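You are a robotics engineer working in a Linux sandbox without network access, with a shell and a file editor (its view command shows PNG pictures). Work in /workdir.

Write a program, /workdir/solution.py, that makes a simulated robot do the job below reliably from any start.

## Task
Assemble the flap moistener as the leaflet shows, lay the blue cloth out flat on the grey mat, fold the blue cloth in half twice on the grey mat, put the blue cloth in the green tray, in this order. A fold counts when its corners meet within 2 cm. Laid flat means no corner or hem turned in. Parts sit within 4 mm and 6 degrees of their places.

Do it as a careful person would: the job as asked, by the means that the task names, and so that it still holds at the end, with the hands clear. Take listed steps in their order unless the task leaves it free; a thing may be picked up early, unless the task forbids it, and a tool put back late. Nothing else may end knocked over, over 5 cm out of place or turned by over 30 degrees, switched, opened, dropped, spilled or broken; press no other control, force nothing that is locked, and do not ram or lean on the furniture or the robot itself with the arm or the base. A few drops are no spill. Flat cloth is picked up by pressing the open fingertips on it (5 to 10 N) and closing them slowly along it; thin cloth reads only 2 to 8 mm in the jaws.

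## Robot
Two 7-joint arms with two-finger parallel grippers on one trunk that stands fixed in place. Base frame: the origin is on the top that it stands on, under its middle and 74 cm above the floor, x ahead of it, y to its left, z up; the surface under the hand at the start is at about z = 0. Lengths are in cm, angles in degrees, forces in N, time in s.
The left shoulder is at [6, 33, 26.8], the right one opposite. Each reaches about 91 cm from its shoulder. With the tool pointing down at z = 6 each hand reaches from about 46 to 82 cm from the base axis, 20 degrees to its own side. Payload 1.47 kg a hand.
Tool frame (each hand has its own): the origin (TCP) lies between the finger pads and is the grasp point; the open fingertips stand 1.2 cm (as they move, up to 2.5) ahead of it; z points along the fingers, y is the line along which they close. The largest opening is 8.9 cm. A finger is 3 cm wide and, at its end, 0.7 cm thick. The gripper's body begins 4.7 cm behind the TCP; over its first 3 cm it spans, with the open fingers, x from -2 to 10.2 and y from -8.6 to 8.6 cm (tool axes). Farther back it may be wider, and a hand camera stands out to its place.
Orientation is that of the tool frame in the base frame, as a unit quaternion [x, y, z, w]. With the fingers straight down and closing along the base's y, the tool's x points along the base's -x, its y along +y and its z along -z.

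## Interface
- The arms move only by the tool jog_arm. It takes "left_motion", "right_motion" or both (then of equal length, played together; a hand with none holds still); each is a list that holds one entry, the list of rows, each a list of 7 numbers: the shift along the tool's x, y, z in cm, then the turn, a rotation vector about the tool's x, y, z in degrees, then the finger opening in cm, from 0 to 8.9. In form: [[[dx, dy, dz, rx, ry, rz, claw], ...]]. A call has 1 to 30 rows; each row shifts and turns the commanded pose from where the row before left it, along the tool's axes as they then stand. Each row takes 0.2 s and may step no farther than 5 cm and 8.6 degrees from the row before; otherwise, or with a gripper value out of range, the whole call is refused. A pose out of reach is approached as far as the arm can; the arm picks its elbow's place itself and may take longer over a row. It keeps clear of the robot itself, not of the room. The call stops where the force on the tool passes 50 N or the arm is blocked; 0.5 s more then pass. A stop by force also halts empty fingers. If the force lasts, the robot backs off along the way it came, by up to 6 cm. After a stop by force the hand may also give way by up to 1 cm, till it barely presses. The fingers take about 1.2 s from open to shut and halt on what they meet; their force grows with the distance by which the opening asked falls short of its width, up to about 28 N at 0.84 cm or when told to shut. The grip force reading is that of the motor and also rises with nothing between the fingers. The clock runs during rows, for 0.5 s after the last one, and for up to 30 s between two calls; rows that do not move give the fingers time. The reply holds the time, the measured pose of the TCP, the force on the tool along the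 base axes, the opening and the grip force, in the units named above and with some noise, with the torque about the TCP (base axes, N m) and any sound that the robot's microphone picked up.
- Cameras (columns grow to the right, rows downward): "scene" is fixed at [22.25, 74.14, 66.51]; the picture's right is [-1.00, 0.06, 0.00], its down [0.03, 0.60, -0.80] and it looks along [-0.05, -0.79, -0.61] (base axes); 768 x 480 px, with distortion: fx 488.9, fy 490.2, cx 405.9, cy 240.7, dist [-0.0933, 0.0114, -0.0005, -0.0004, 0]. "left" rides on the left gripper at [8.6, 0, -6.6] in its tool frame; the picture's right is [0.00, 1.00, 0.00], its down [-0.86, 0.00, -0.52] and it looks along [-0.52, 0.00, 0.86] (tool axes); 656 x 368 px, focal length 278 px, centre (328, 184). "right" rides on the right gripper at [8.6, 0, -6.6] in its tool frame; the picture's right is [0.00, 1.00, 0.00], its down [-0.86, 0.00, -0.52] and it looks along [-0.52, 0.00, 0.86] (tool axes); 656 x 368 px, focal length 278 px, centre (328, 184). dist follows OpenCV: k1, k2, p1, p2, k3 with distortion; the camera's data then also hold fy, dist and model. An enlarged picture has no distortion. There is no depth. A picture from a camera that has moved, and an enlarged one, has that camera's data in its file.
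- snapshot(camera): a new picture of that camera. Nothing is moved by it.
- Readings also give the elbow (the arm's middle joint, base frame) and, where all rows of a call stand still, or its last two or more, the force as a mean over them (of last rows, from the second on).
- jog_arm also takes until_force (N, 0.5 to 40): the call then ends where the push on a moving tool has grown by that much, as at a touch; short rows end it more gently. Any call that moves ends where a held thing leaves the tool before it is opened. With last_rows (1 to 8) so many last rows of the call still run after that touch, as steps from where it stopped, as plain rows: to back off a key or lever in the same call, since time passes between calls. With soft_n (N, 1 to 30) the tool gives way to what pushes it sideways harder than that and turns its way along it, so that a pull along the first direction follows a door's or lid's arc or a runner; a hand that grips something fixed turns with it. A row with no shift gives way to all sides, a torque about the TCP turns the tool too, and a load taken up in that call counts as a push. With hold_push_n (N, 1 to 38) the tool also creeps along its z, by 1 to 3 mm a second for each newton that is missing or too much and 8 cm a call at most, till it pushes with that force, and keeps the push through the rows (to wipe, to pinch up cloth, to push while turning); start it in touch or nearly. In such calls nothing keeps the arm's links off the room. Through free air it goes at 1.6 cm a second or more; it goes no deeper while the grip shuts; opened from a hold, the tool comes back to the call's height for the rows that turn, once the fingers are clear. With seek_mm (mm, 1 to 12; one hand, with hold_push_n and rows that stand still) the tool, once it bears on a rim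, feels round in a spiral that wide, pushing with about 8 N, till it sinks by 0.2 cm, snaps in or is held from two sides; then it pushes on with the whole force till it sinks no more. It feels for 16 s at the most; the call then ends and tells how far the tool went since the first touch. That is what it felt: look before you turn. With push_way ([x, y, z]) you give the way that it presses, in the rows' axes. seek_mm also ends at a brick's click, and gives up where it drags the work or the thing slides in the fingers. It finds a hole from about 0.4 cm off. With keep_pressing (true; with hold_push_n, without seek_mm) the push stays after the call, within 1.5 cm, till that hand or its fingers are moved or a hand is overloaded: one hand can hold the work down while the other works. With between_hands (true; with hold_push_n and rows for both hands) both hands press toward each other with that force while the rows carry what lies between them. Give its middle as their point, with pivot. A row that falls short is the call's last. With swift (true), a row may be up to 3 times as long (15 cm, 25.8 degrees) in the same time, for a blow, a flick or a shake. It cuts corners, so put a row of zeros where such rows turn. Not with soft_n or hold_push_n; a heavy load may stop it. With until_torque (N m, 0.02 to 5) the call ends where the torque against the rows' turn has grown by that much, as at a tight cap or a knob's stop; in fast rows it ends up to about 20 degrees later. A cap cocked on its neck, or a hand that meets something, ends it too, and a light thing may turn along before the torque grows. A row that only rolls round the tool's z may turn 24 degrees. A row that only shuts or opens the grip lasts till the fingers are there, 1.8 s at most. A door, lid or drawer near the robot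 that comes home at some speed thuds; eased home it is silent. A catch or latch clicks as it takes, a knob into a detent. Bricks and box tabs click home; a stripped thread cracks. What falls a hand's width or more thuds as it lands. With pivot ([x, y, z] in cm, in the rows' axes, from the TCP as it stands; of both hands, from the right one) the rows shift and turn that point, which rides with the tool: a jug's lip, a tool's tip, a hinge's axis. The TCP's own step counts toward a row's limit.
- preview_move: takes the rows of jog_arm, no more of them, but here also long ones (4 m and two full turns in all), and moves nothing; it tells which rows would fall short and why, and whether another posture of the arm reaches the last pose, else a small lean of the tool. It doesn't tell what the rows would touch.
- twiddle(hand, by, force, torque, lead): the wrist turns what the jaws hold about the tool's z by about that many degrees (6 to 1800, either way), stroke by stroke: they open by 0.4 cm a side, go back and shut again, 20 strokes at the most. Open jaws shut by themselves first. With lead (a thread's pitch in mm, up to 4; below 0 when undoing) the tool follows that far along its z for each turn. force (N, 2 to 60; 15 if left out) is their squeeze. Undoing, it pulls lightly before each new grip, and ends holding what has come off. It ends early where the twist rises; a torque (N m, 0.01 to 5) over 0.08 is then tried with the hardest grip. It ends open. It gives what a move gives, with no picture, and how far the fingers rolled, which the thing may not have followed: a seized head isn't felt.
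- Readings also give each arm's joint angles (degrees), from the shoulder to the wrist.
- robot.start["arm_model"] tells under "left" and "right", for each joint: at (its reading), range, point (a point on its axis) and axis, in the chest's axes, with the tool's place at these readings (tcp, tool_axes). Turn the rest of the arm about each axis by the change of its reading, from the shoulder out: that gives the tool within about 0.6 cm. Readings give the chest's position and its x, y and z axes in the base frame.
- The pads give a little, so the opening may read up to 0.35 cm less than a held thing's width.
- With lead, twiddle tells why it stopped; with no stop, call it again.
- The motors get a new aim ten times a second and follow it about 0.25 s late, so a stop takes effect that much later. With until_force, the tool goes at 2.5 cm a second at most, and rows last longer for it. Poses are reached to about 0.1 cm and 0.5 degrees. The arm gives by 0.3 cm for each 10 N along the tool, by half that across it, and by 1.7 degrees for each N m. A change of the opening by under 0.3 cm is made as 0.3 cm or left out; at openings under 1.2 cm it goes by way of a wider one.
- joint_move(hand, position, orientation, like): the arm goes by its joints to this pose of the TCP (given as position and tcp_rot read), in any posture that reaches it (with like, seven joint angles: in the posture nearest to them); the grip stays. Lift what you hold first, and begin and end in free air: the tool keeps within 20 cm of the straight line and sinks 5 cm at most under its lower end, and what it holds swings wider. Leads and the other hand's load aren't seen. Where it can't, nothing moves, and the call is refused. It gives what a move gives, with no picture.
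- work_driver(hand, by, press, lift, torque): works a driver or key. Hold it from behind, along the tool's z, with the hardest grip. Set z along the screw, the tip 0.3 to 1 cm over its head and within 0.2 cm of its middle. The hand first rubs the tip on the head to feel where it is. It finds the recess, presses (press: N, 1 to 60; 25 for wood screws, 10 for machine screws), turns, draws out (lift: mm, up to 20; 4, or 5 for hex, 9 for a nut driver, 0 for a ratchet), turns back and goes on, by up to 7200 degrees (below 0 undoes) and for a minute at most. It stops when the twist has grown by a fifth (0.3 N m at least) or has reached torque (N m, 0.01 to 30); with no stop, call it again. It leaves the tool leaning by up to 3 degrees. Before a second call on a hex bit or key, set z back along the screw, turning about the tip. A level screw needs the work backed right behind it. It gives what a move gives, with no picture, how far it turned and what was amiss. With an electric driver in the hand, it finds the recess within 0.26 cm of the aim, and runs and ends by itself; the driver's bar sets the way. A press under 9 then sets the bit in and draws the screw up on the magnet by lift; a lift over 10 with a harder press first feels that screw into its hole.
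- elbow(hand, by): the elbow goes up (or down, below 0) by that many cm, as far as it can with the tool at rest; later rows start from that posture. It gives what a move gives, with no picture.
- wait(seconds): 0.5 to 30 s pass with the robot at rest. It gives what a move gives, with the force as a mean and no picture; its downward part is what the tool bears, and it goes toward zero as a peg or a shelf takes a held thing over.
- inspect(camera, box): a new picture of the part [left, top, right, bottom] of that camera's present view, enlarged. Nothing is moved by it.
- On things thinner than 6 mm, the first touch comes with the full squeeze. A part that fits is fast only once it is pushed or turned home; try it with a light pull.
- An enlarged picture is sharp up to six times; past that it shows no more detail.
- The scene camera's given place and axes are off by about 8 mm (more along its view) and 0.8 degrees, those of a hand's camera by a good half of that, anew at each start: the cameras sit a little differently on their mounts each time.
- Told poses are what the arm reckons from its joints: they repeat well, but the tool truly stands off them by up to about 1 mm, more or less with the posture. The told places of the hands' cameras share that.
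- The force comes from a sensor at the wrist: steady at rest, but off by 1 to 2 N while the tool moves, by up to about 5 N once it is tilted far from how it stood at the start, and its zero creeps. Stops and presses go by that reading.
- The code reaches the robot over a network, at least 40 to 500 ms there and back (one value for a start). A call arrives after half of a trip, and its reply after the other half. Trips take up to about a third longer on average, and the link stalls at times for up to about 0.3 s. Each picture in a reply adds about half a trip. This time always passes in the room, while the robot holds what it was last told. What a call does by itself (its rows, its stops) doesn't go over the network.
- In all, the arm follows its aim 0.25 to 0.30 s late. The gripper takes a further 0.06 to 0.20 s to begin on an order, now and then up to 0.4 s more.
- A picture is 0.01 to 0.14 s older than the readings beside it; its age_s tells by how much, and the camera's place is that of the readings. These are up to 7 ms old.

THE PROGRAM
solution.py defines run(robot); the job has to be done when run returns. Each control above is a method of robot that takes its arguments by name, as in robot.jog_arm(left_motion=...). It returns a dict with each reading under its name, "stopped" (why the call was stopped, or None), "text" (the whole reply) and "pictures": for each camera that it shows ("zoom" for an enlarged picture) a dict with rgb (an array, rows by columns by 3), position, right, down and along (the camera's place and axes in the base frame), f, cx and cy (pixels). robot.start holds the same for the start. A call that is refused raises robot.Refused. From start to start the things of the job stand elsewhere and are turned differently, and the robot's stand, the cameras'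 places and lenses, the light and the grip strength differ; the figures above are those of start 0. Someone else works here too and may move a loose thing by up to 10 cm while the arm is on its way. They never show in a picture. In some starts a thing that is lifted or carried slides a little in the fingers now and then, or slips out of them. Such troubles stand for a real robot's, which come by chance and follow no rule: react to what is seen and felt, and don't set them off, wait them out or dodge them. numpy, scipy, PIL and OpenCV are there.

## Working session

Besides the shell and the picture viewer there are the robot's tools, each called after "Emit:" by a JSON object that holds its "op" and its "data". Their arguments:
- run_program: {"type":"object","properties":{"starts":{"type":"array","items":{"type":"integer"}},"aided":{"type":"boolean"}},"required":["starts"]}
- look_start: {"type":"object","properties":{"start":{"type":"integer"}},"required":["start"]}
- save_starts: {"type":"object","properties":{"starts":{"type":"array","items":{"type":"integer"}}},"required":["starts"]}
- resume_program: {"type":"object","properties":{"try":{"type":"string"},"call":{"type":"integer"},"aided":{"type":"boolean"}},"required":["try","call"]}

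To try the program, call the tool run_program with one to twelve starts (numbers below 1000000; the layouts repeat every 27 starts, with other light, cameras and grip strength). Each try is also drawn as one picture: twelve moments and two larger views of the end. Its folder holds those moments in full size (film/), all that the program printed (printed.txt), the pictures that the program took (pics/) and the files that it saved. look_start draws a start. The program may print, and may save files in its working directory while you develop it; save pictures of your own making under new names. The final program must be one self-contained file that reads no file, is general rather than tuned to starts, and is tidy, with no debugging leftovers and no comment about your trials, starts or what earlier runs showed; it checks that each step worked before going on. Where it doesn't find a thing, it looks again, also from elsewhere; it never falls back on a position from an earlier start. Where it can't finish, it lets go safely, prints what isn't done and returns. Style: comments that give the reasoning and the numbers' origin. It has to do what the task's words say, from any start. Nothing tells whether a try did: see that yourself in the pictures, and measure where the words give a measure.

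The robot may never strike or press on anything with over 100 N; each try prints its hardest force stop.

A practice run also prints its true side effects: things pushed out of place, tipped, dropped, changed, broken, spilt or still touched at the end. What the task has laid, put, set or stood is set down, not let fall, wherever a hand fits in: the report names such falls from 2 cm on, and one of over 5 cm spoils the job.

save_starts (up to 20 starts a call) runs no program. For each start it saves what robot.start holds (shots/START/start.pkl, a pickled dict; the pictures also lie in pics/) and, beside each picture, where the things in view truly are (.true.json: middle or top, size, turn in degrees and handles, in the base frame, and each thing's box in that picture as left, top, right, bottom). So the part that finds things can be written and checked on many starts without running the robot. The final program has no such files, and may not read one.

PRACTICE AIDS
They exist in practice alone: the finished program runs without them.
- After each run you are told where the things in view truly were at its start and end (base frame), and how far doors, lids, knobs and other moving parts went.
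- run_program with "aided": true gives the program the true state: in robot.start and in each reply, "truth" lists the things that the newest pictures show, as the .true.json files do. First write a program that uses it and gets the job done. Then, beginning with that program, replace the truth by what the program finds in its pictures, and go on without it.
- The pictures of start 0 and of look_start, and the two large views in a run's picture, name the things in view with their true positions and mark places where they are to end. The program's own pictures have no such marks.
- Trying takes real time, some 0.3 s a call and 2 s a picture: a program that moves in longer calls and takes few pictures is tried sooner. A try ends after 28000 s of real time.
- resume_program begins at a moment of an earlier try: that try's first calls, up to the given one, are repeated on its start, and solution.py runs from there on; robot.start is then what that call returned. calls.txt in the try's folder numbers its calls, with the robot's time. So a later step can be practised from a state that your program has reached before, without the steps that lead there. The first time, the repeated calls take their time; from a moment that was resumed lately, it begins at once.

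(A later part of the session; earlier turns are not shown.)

```bash
cd /workdir; sed -n 1,330p src/j_cloth.py
```

```text
# ---------------------------------------------------------------------------------------------
# Handling the cloth
# ---------------------------------------------------------------------------------------------

CLOTH_HOVER = 9.0        # clear of the crumpled cloth, which stands up to 6.5 high
HOLDING = 0.05           # the jaws read 0.00 when empty, about 0.1 on one layer
FIRM = 0.175             # and 0.2 or more on a tuft, which holds much better
# A pinch is the jaws' opening, how far inside the cloth's edge the inner finger stands, and by how
# much the outer one, which stands beside the cloth, is held lower.
CORNER_PINCH = (3.0, 3.3, 0.0)
TOP_PINCH = (3.2, 5.2, 0.0)      # both fingers on a pile of layers, to get the uppermost alone
WIDEST = 8.0             # jaws that are pressed down wide open cannot open further to shed the cloth


class Grip:
    """A place to pinch. The inner finger stays there while the outer one gathers the cloth.

    With both fingers on the cloth, or with pads that rock, only the uppermost layer comes up.
    To get them all, the outer finger has to scrape along the top beside them while the inner one
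    presses them together.
    """

    CREEP = 1.0      # a second try opens wider, and goes this much farther in for each cm of that

    def __init__(self, edge, inward, pinch, lean=(0.0, 0.0), beyond=0.0):
        (self.opening, self.depth, self.step), self.beyond = pinch, beyond
        self.inward, self.xy, self.lean = inward, edge + inward * self.depth, np.array(lean)
        self.sides = (heading(inward) + 90, heading(inward) - 90)

    @classmethod
    def on(cls, corner):
        """A pinch creases the cloth for good, so it takes no more of a corner than it must."""
        return cls(corner.xy + corner.inward * max(corner.cut - 1.0, 0), corner.inward,
                   CORNER_PINCH)

    def hold(self):
        """Where the fingertips are once they have shut."""
        return self.xy

    def dip(self, opening):
        """The outward lean that has one fingertip (0.7 thick) on the layers and one on the top."""
        return min(np.degrees(self.step / (opening + 0.7)), 10.0)

    def spots(self, side):
        """Over the place, and down on it."""
        xy = self.xy - self.inward * self.opening / 2
        return (Spot(xy, CLOTH_HOVER, side, self.opening, self.lean),
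                Spot(xy - unit(self.lean) * 0.8, 0, side, self.opening,
                     self.lean - self.inward * self.dip(self.opening), self.step > 0))

    def closing(self, p, r, opening):
        """The poses, 3 to a centimetre, in which the jaws shut about the inner fingertip.

        A held push only ever slackens while they shut, and then lower layers slide away under
        the upper one. Sinking by a millimetre a row keeps it up.
        """
        def to_inner(gap):
            return np.array([0, np.sign(r[:2, 1] @ self.inward) * (gap + 0.7) / 2,
                             tip_lead(opening)])

        path, inner = [], p + r @ to_inner(opening)
        for gap in (opening, *np.linspace(opening, 0, int(3 * opening)), 0):
            leaning = turn(at(left_of(self.inward), 0), self.dip(self.opening) - self.dip(gap)) @ r
            path.append((inner - leaning @ to_inner(gap), leaning, gap))
            inner = inner + r[:, 2] * 0.1 * (self.step > 0)
        return path


class Ridge(Grip):
    """A pinch astride a line: both fingers move in, so that the line comes up as its crest."""

    CREEP = 0.0

    def __init__(self, xy, across):
        super().__init__(xy, across, (4.0, 2.0, 0.0))

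    def hold(self):
        return self.xy - self.inward * self.depth

    def closing(self, p, r, opening):
        return [(p + r[:, 2] * (tip_lead(opening) - tip_lead(gap)), r, gap)
                for gap in (opening, *np.linspace(opening, 0, int(3 * opening)), 0)]


class ClothHands:
    """What the hands can do with the cloth: see it, pinch it, lead it and let it go."""

    def __init__(self, rig, mat, centre):
        self.rig, self.mat, self.centre = rig, mat, np.array(centre[:2])
        self.arms, self.planner = list(rig.arms.values()), Planner(rig)
        self.doubted = False                   # whether the last pinch was called off
        self.view = None                       # the best of the views that last showed the cloth
        self.searches = itertools.cycle([mat[:2] + 22 * way(angle) for angle in (270, 0, 135)])

    def masked(self, view):
        """The view less the moistener's well, which is as blue as the cloth."""
        well = self.rig.obstacles["well"]
        view.hide(well.centre + (well.corners() - well.centre) * 1.3)
        return view

    def look(self, size=30.0, level=0.2):
        """The cloth's outline, from as many views as it takes to see all round it."""
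        views, outline, distance = [], None, 46.0
        for _ in range(4):
            area = Box(self.centre, self.mat[2], size, size, 0).corners()[::2]
            try:
                views.insert(0, self.masked(self.rig.look_down(
                    area, distance, size < 30 and not views, views[0].pose()[0] if views
                    else None)))
            except Trouble:
                distance = 52.0 if distance < 50 else 38.0
                continue
            outline, whole = trace_cloth(views, self.centre, 36, level)
            if outline is None:
                outline, distance = trace_cloth(views, (28, 0), 72, level)[0], 56.0
            if outline is not None:
                shift, self.centre = dist(outline.centre, self.centre), outline.centre
                if whole and shift < distance / 4:
                    break
        if outline is None:
            if views:
                self.centre = next(self.searches)
            raise Trouble("the cloth is not to be seen")
        border = np.c_[outline.loop, np.full(len(outline.loop), level)]
        self.view = max(views, key=lambda view: view.shows(view.project(border)).sum())
        return outline

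    def touch(self, arm, p):
        self.rig.move(arm, p - 0.8 * UP, step=0.3, until_force=3)

    def still_there(self, arm, outline):
        """Whether the cloth near this hand lies as it was seen: someone may have moved it."""
        view, near = self.masked(self.rig.look(arm)), outline.loop[::3]
        out = -left_of(np.roll(near, -2, axis=0) - np.roll(near, 2, axis=0))
        out *= 1.6 / np.linalg.norm(out, axis=1, keepdims=True)
        inside = (near - out)[np.linalg.norm(near - arm.p[:2], axis=1) < 9]
        outside = (near + out)[np.linalg.norm(near - arm.p[:2], axis=1) < 6]
        right = []
        for points, blue in ((inside, True), (outside, False)):
            pixels = view.project(np.c_[points, np.full(len(points), 0.2)])
            # Seen from so low, the cloth shines and is only half as blue.
            seen = view.sample(navy(view), pixels[None])[0] > CLOTH_BLUE / 2
            right.append((seen == blue)[view.shows(pixels)])
        return all(len(r) < 6 or np.mean(r) > least for r, least in zip(right, (0.4, 0.3)))

    def pinch(self, grips, poses, outline):
        """Go to the first two stations, press the open fingertips on the cloth and close them."""
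        rig, downs = self.rig, poses[1]
        self.planner.approach(poses)
        rig.move_both([{arm: (p + 2.5 * UP, r, claw) for arm, (p, r, claw) in downs.items()}])
        for arm in downs:
            self.touch(arm, downs[arm][0])
        # If the outline was just seen anew after such a doubt, the better view has the say.
        self.doubted = not self.doubted and not self.still_there(arm, outline)
        if self.doubted:
            raise Trouble("the cloth has been moved")
        for arm in sorted(downs, key=lambda arm: grips[arm].depth):
            self.gather(arm, grips[arm], downs[arm], (0.0, 0.6, 1.2))
        for arm in [arm for arm in downs if arm.opening < HOLDING]:
            self.gather(arm, grips[arm], downs[arm], (0.6, 1.2))

    def gather(self, arm, grip, down, widenings):
        """Shut the jaws along the cloth; again from a wider opening as long as the hold is weak."""
        p, r, opening = down
        for wider in widenings:
            if wider:
                creep = at(grip.inward, 0) * grip.CREEP * wider
                self.rig.move(arm, p + 1.2 * UP, r, opening + wider)
                self.rig.move(arm, arm.aim_p + creep)
                self.touch(arm, p + creep)
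            self.rig.jog({arm: grip.closing(arm.aim_p, arm.aim_r, arm.claw)}, hold_push_n=9)
            if arm.opening > FIRM:
                break
        if arm.opening < HOLDING:
            raise Trouble(f"the {arm.name} hand does not catch the cloth")

    def lead(self, poses, step=3.0):
        """Take the holding hands through these stations."""
        stopped = self.rig.move_both(poses, step)
        if stopped or any(arm.opening < HOLDING for arm in poses[0]):
            raise Trouble(stopped or "the cloth slipped out of the fingers")

    def release(self, arms, away=None):
        """Open these hands and lift them off the cloth, on to the station `away` if one is given."""
        rig = self.rig
        if any(arm.claw < 3 for arm in arms):
            rig.jog({arm: [(arm.aim_p, arm.aim_r, max(arm.claw, 3.0))] for arm in arms})
        for arm in arms:
            arm.busy = False
        claws = {arm: min(arm.claw + 0.8, FULL_OPEN) for arm in arms}
        stations = [{arm: (arm.aim_p - 4 * arm.aim_r[:, 2], arm.aim_r, claws[arm]) for arm in arms}]
        if away is not None:
            stations.append({arm: (*away[arm][:2], claws[arm]) for arm in arms})
        with contextlib.suppress(Trouble):
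            rig.move_both(stations, 4.0)
        for arm in arms:
            rig.withdraw(arm, 6.0)

    def stroke(self, corner, inward, depth):
        """One fingertip holds the cloth `depth` inside a corner. The other brushes out over the
        corner and rests on its tip, as a crease yields only slowly. False if no hand gets there."""
        place, narrow, wide = corner + inward * depth, 1.3, min(depth - 1.1, WIDEST)
        found = self.planner.one_hand([
            (0, [Spot(place - inward * gap / 2, z, side, gap)
                 for gap, z in ((narrow, 7), (narrow, 0), (wide, 0), (wide, 7))])
            for side in (heading(inward) + 90, heading(inward) - 90)])
        if found is None:
            return False
        arm, poses, _ = found
        self.planner.approach(poses)
        # A lean of 3 degrees puts the push on the inner finger, one of -1 on the outer.
        count, level = int(2 * (wide - narrow)), poses[1][arm][1]
        gaps = [narrow, *np.linspace(narrow, wide, count), *[wide] * 18]
        leans = [3, *np.linspace(3, 1.5, count), *[-1] * 18]
        path = []
        for gap, lean in zip(gaps, leans):
            r = turn(at(left_of(inward), 0), lean) @ level
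            inner = (0, np.sign(r[:2, 1] @ inward) * gap / 2, tip_lead(gap))
            path.append((at(place, 0) - r @ inner, r, gap))
        self.rig.move(arm, path[0][0] + 2.5 * UP, path[0][1])
        self.touch(arm, path[0][0])
        offset = arm.aim_p - path[0][0]
        self.rig.jog({arm: [(p + offset, r, gap) for p, r, gap in path]}, hold_push_n=4)
        self.release([arm], poses[-1])
        return True

    def draw(self, start, shift):
        """Draw out the uppermost layer's slack with the fingertips; False if no hand gets there.

        Layer slides on layer more easily than on what bears them, until it is taut.
        """
        found = self.planner.one_hand([
            (0, [Spot(start + shift * share, z, heading(shift) + side)
                 for share, z in ((0, 7), (0, 0), (1, 0), (1, 7))]) for side in (90, -90, 0, 180)])
        if found is None:
            return False
        arm, poses, _ = found
        p, r, _ = poses[1][arm]
        self.planner.approach(poses)
        self.rig.move(arm, p + 3 * UP, r)
        self.touch(arm, p)
        self.rig.move(arm, arm.aim_p + at(shift, 0), step=0.3, hold_push_n=2)
        arm.busy = False
        self.rig.move(arm, *poses[-1][arm])
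        return True

    def cure(self, outline, corner):
        """Stroke a corner of the flat cloth whose tip is missing; False if no hand gets there."""
        cut = -outline.depth(corner)
        edge = outline.loop[np.linalg.norm(outline.loop - corner, axis=1).argmin()]
        # A flap's tip lies mirrored in its crease, and the stroke has to begin beyond it.
        inward = unit(unit(outline.centre - corner)
                      + unit(edge - corner) * np.clip(cut - 1.5, 0, 2))
        return self.stroke(corner, inward, max(2 * cut + 2.5, 6.5))

    def slide(self, outline, goal, swing):
        """Slide the cloth's middle to `goal`, and turn it, with the open fingertips pressed on it.

        They press near the edge that leads, so as to draw the cloth rather than push it, and so
        far to the side that the pull itself turns it (0.38 sides is a square's mean radius).
        For a large turn they press in the middle, which only a folded cloth stands.
        """
        middle = outline.quad().mean(axis=0)
        onward, ways, spin = unit(goal - middle), [], abs(swing) > 25
        aside = np.clip(-0.38 ** 2 * outline.area * np.radians(swing) / (dist(goal, middle) + 1),
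                        -8, 8)
        leads = [onward * ahead + left_of(onward) * aside for ahead in np.arange(18, 0, -0.5)]
        lead = next((lead for lead in leads if not spin and min(
            outline.depth(middle + lead + left_of(onward) * s) for s in (-5, 5)) > 2), np.zeros(2))
        for share, side in itertools.product((1, 0.7, 0.4, 0), range(0, 360, 90)):
            ways.append((1 - share + side % 180 / 200, [
                Spot(middle + (goal - middle) * s
                     + way(heading(lead) + swing * s) * np.hypot(*lead) * share,
                     z, heading(onward) + side + swing * s, WIDEST)
                for s, z in ((0, 7), (0, 0), (0.5, 0), (1, 0), (1, 7))]))
        found = self.planner.one_hand(ways, -2.0)
        if found is None:
            raise Trouble("no hand can slide the cloth")
        arm, poses, _ = found
        self.planner.approach(poses)
        p, r, _ = poses[1][arm]
        self.rig.move(arm, p + 2.5 * UP, r)
        self.touch(arm, p)
        path, offset = [(arm.aim_p, arm.aim_r, WIDEST)], arm.aim_p - p
        for end, end_r, _ in (pose[arm] for pose in poses[2:4]):
            count = int(max(dist(end + offset, path[-1][0]), abs(swing) / 9)) + 1
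            path += self.rig.line(path[-1], (end + offset, end_r, WIDEST), count=count)
        self.rig.jog({arm: path}, hold_push_n=4)
        self.centre = goal
        self.release([arm], poses[-1])


class Drape:
    """A shape in which two hands lay the cloth down, drawing it after them.

    They hold it `held_in` behind its leading edge, and end `low` over the top with the jaws
    turned by `twist`.
    """

    def __init__(self, width, depth, held_in, twist=0.0, low=0.6):
        self.width, self.depth, self.held_in, self.twist, self.low = width, depth, held_in, twist, low
        self.hang = depth - held_in


SQUARE = Drape(CLOTH_SIDE, CLOTH_SIDE, CORNER_PINCH[1] / np.sqrt(2), twist=45.0)
TRIANGLE = Drape(38.0, 23.0, 1.0)
HALF = Drape(CLOTH_SIDE, CLOTH_SIDE / 2, 1.0, low=1.0)


class Spreader(ClothHands):
    """Lays the cloth out.

    Hung from one point, its lowest point is a corner. Trailed so over the mat, it shows two
    opposite corners; drawn taut by those, it lies down as a triangle whose short sides are hems;
    drawn taut by a hem, it lies down flat.
    """

    def __init__(self, rig, mat, centre):
        super().__init__(rig, mat, centre)
        self.home = mat[:2]                    # the cloth is spread near here
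        self.head = None                       # where it was let go, if it was last trailed
        self.held_hem = np.zeros(2)            # points to the hem by which it was last laid
        self.widest, self.stuck, self.trails = 0.0, 0, 0

    def ease(self, xy):
        """0 where a hand can come straight down; below that, by how many cm it is hemmed in."""
        point = at(xy, 1)[None]
        return min(0, dist(xy, (0, 0)) - 17, *(dist(xy, arm.base) - 22 for arm in self.arms),
                   *(thing.distance(point)[0] - 7 for thing in self.rig.obstacles.values()))
```

```bash
cd /workdir; sed -n 330,620p src/j_cloth.py
```

```text
    def on_mat(self, along, across):
        """The point this far from the mat's middle along it, and across it toward the wall."""
        back = self.rig.obstacles["wall"].normal
        return self.mat[:2] + along * left_of(back) + across * back

    def room_for(self, quad):
        """How far a cloth that covered this rectangle would be from everything else."""
        cover = cover_of(quad, 11)
        return self.rig.free(np.c_[cover, np.full(len(cover), 0.5)])

    def beds(self, drape):
        """Places to lay the square or the triangle, best first: (cost, middle, travel heading).

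        The hands' next work will be at its corners, so those have to be easy to get at.
        """
        beds = []
        for u, v, toward in itertools.product(range(-18, 19, 3), range(-9, 28, 3),
                                              range(0, 360, 90 if drape is SQUARE else 45)):
            middle, toward = self.on_mat(u, v), self.mat[2] + toward
            room = self.room_for(rectangle_at(middle, way(toward), drape.depth, drape.width))
            if room > 0:
                corners = rectangle_at(middle, way(toward), drape.depth - 4, drape.width - 4)
                if drape is TRIANGLE:
                    corners[[0, 3]] = corners[[0, 3]].mean(axis=0)
                beds.append((dist(middle, self.home) / 20 + max(3 - room, 0) / 2
                             - sum(map(self.ease, corners)) / 3, middle, toward))
        return sorted(beds, key=lambda bed: bed[0])[:80]

    def abreast(self, middle, across, span, z, cameras, twist=0.0):
        """A station of both hands; `across` is the heading from the right one to the left one.

        With a twist of 45 the jaws close along the diagonals of a cloth that lies to the left
        of that heading.
        """
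        return {arm: Spot(middle + sign * way(across) * span / 2, z, across + camera + sign * twist)
                for arm, sign, camera in zip(self.arms, (1, -1), cameras)}

    def laying(self, drape, bed, across, cameras, run_up, span):
        """Stations from hanging to lying. The way follows the curve in which the cloth trails
        over the mat, so that it is drawn a little all the while and its corners straighten.
        They touch down at a shallow angle: a steep one turns them under."""
        hang, toward = drape.hang, way(bed[2])
        end = bed[1] + toward * (drape.depth / 2 - drape.held_in)
        twist = drape.twist * np.sign(way(across + 90) @ -toward)
        return [self.abreast(end - toward * back, across, span - 0.4 * share, z, cameras,
                             twist * share)
                for back, z, share in (
                    (hang + run_up, hang + 4, 0), (hang + run_up - 1, hang + 0.5, 0),
                    (hang - 3, hang - 4, 0), (0.45 * hang, 0.55 * hang, 0.2), (3, 4.5, 0.8),
                    (0, drape.low, 1))]

    def lifting(self, holds, hanging, cameras):
        """Stations from holds {arm: (point, side)} to the station where the cloth hangs."""
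        (left, _), (right, _) = (holds[arm] for arm in self.arms)
        high = [hanging[arm].tip for arm in self.arms]
        across, middle = heading(left - right), (left + right)[:2] / 2
        swing, goal = wrap(heading(high[0] - high[1]) - across), (high[0] + high[1])[:2] / 2
        span = min(dist(left, right) - 1.0, dist(*high))
        first = self.abreast(middle, across, span, max(left[2], 12), cameras)
        return [{arm: Spot(spot.tip, spot.tip[2], spot.side + wrap(holds[arm][1] - spot.side) / 2)
                 for arm, spot in first.items()},
                self.abreast((middle + goal) / 2, across + swing / 2, span, max(left[2], 26),
                             cameras),
                self.abreast(goal, across + swing, span, high[0][2], cameras)]

    def best_bed(self, drape, beds, holds, span, inside=0, before=(), floor=-9.0):
        """(score, poses, how to lay) for hands that hold the cloth at these places.

        `inside` is above 0 if the cloth had better lie to the left of the way from the right hand
        to the left one, and its size is by how much.
        """
        best, plan = (floor, None, None), self.planner.plan
        start = heading(holds[self.arms[0]][0] - holds[self.arms[1]][0])
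        choices = [[c for c in (0, 180) if abs(wrap(holds[arm][1] - start - c)) < 100]
                   for arm in self.arms]
        options = []
        for bed, sense, run_up in itertools.product(beds, (90, -90), (8, 4)):
            swing = abs(wrap(bed[2] + sense - start))
            cost = bed[0] + swing / 300 + (8 - run_up) / 10 - inside * sense / 180
            if swing < 125:
                options.append((cost, bed, bed[2] + sense, run_up))
        for cost, bed, across, run_up in sorted(options, key=lambda option: option[0]):
            for cameras in itertools.product(*choices):
                if 2.0 - cost < best[0] + 0.2:
                    return best
                lay = self.laying(drape, bed, across, cameras, run_up, span)
                below = np.linspace(*(at(spot.tip, 3) for spot in lay[0].values()), 9)
                if self.rig.free(below) < 1.5 or plan(lay[::-1], best[0] + cost + 0.1)[1] is None:
                    continue
                score, poses = plan([*before, *self.lifting(holds, lay[0], cameras), *lay],
                                    best[0] + cost + 0.1)
                if poses is not None and self.planner.passable(poses):
                    best = (score - cost, poses, (drape, bed, across, cameras, run_up))
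        return best

    def best_lift(self, drape, beds, options, span, floor):
        """(score, poses, grips, how to lay) for the best of these (inside, left grip, right grip)."""
        best = (floor, None, None, None)
        for inside, *both in options:
            grips = dict(zip(self.arms, both))
            for sides in itertools.product(*(grip.sides for grip in both)):
                down = [dict(zip(self.arms, spots)) for spots in zip(*map(Grip.spots, both, sides))]
                if self.planner.plan(down, max(best[0], -1.0))[1] is not None:
                    holds = {arm: (at(grips[arm].hold(), 0), side)
                             for arm, side in zip(self.arms, sides)}
                    score, poses, how = self.best_bed(drape, beds, holds, span, inside, down,
                                                      best[0])
                    if poses is not None:
                        best = (score, poses, grips, how)
        return best

    def stretch(self, across):
        """Draw the hands apart until the cloth is taut; returns the span that it then has."""
        left, right = self.arms
        slack = np.clip((right.force - left.force)[:2] @ way(across) / 2, -1.0, 0.6)
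        signs = {left: 1, right: -1}
        for _ in range(5):
            count = int((39 - dist(left.tips(), right.tips())) / 0.4 / len(signs))
            halts = {arm: len(arm.halts) for arm in signs}
            try:
                self.rig.jog({arm: [(arm.aim_p + at(way(across), 0) * sign * 0.4 * k, arm.aim_r, 0)
                                    for k in range(1, max(count, 1) + 1)]
                              for arm, sign in signs.items()}, until_force=2.5)
            except Trouble:
                # An arm that can go no farther leaves the rest to the other.
                signs = {arm: signs[arm] for arm in signs if len(arm.halts) == halts[arm]}
                if not signs:
                    raise
                for arm in halts:
                    del arm.halts[halts[arm]:]
            pull = (right.force - left.force)[:2] @ way(across) / 2 - slack
            if min(left.opening, right.opening) < HOLDING:
                break
            if pull > 0.6:
                # The cloth gives by about 0.8 cm for each newton.
                return dist(left.tips(), right.tips()) - 0.8 * min(pull, 2.0) + 0.2
        raise Trouble("the cloth does not come taut")

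    def spread(self, outline, first, last, drape, turn_over=False):
        """Take two corners, draw them taut and lay the cloth from them; False if the hands cannot."""
        keep, ends = -3.0 if turn_over else 0.5 * (drape is SQUARE), (Grip.on(first), Grip.on(last))
        _, poses, grips, how = self.best_lift(
            drape, self.beds(drape), [(keep, *ends[::-1]), (-keep, *ends)], drape.width - 4.2, -9.0)
        if poses is None:
            return False
        self.pinch(grips, poses, outline)
        self.lead(poses[2:5], 4.0)
        span = self.stretch(how[2])
        poses = self.planner.plan(self.laying(*how, span), -3.0)[1]
        # The span tells whether the two corners are neighbours or opposite ones.
        held = SQUARE if span < CLOTH_SIDE else TRIANGLE
        if poses is None or held is not drape or not self.planner.passable(poses):
            holds = {arm: (arm.tips(), side_of(arm.r)) for arm in self.arms}
            _, poses, how = self.best_bed(held, self.beds(held), holds, span)
            if poses is None:
                raise Trouble("the hands have no room to lay the cloth")
        self.lay(poses, how[1])
        self.held_hem = way(how[1][2])
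        return True

    def lay(self, poses, bed):
        self.lead(poses, 2.0)
        self.centre = bed[1]
        self.release(self.arms, poses[-3])

    def trailing(self, arm, tip, side, before=()):
        """(score, poses) for lifting the cloth from there and trailing it, 40 cm long, on the top.

        It is to lie crosswise before the robot, with one end handy for each arm.
        """
        lines, best = [], (-9.0, None)
        for u, v, slant, sense in itertools.product((-8, -4, 0, 4, 8), range(-12, 25, 6),
                                                    (-40, -20, 0, 20, 40), (90, -90)):
            middle, onward = self.on_mat(u, v), way(sense + slant)
            start, end = middle - onward * 21, middle + onward * 19
            if self.rig.free(np.linspace(at(start, 1), at(end, 1), 9)) > 6:
                lines.append((abs(v) / 25 + abs(u) / 50 + abs(slant) / 80
                              + dist(tip[:2], start) / 100
                              - (self.ease(start + 3 * onward) + self.ease(end)) / 3, start,
                              onward))
        for cost, start, onward in sorted(lines, key=lambda line: line[0])[:60]:
            for swing in (0, 60, -60):
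                if 2.0 - cost - abs(swing) / 200 < best[0] + 0.2:
                    continue
                spots = [*before, Spot(tip, max(tip[2], 14), side),
                         Spot((tip[:2] + start) / 2, max(tip[2], 30), side + swing / 2),
                         *(Spot(start + onward * s, z, side + swing)
                           for s, z in ((0, 39), (14, 28), (28, 14), (38, 4), (40, 1)))]
                score, poses = self.planner.plan([{arm: spot} for spot in spots], best[0] + cost)
                if poses is not None and self.planner.passable(poses):
                    best = max(best, (score - cost - abs(swing) / 200, poses), key=lambda b: b[0])
        return best

    def lay_trail(self, arm, poses):
        self.lead(poses, 3.5)
        self.head = arm.tips()[:2]
        self.centre = (self.head + poses[-5][arm][0][:2]) / 2
        self.release([arm], poses[-3])

    def trail(self, outline, skip, loose, first=()):
        """Take the likeliest of the cloth's own corners, but for the first few, and trail it.

        The grips `first`, if any, are known to be better than all that the outline shows.
        """
        def promise(corner):
            if self.head is not None:
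                return dist(corner.xy, self.head)
            return (min(*corner.legs, 7) / 7 - corner.oddness()
                    + dist(corner.xy, outline.centre) / 8 + corner.xy @ loose)

        corners = sorted(outline.corners, key=promise, reverse=True)
        for grip in [*first, *map(Grip.on, corners[skip:] + corners[:skip])]:
            _, poses, arm = max(((*self.trailing(arm, at(grip.xy, 0), side, grip.spots(side)), arm)
                                 for arm in self.arms for side in grip.sides
                                 if self.planner.plan([{arm: s} for s in grip.spots(side)])[1]),
                                key=lambda option: option[0], default=(0, None, None))
            if poses is not None:
                self.pinch({arm: grip}, poses, outline)
                return self.lay_trail(arm, poses[2:])
        raise Trouble("no hand can take the cloth where it lies")

    def put_down(self):
        """After trouble: let go of the cloth, first trailing it on the top if it hangs."""
        self.planner.refresh()
        busy = [arm for arm in self.arms if arm.busy]
        high = [arm for arm in busy if arm.opening > HOLDING and arm.claw == 0
                and arm.tips()[2] > 6]
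        if len(busy) > len(high[:1]):
            self.release([arm for arm in busy if arm not in high[:1]])
        for arm in high[:1]:
            with contextlib.suppress(Trouble):
                poses = self.trailing(arm, arm.tips(), side_of(arm.r))[1]
                if poses is not None:
                    self.planner.clear_for(arm, poses)
                    self.lay_trail(arm, poses)
            if arm.busy:
                with contextlib.suppress(Trouble):
                    self.rig.move(arm, at(arm.aim_p, 4), step=2, until_force=5)
                self.release([arm])
        self.rig.regroup()

    def overhang(self, points):
        """How far these points stand out over the mat's edges."""
        local = (np.asarray(points) - self.mat[:2]) @ turn(UP, self.mat[2])[:2, :2]
        return float((np.abs(local) - np.divide(MAT_SIZE, 2)).max())

    def smooth(self, outline, least):
        """Work at the corners of which more than `least` is missing; False if nothing was done.

        Where the hands cannot get at one, the cloth is slid to a place where they can.
        """
        flawed = [corner for corner in outline.quad() if -outline.depth(corner) > least]
        missed = [corner for corner in flawed if not self.cure(outline, corner)]
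        if not flawed or len(missed) < len(flawed):
            return bool(flawed)
        shifts = [bed[1] - outline.centre for bed in self.beds(SQUARE)
                  if dist(bed[1], outline.centre) > 4]
        if shifts:
            self.slide(outline, outline.centre + min(shifts, key=lambda shift: np.hypot(*shift) / 8 - sum(
                self.ease(corner + shift) for corner in missed)), 0)
        return bool(shifts)

    def open_out(self, outline, loose):
        """One step toward lying flat: spread the cloth by two corners, or else trail it by one.

        If it is known to be folded, `loose` points to where its own corners lie.
        """
        share, ends = outline.area / CLOTH_SIDE ** 2, outline.ends()
        length, self.stuck = dist(ends[0].xy, ends[1].xy), self.stuck + 1
        if share > min(self.widest + 0.05, 0.8):
            self.widest, self.stuck = share, 0
        if self.head is not None and length > 31:
            pairs = [(*ends, TRIANGLE)]
        elif share > 0.9:
            # A tip that no stroke brings out is tucked under. Held, and with the cloth turned
            # over, it comes to lie on top.
            hems = sorted(outline.hems()[:4], key=lambda hem: -max(hem[1].cut, hem[2].cut))
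            pairs = [(a, b, SQUARE) for _, a, b in hems]
        elif self.head is None and share > 0.33 and self.stuck < 3:
            pairs = [(a, b, SQUARE) for doubt, a, b in outline.hems()[:4]
                     if doubt < 1 + share and (a.xy + b.xy - 2 * outline.centre) @ loose >= 0]
        else:
            pairs = []
        if any(self.spread(outline, *pair, share > 0.9) for pair in pairs):
            self.head, self.trails = None, 0
        else:
            # A folded cloth can be trailed to and fro by its creases for ever: break that round.
            self.widest, self.stuck, self.trails = 0.0, 0, self.trails + 1
            self.trail(outline, int(self.trails % 3 == 0 and length < 31), loose)
```

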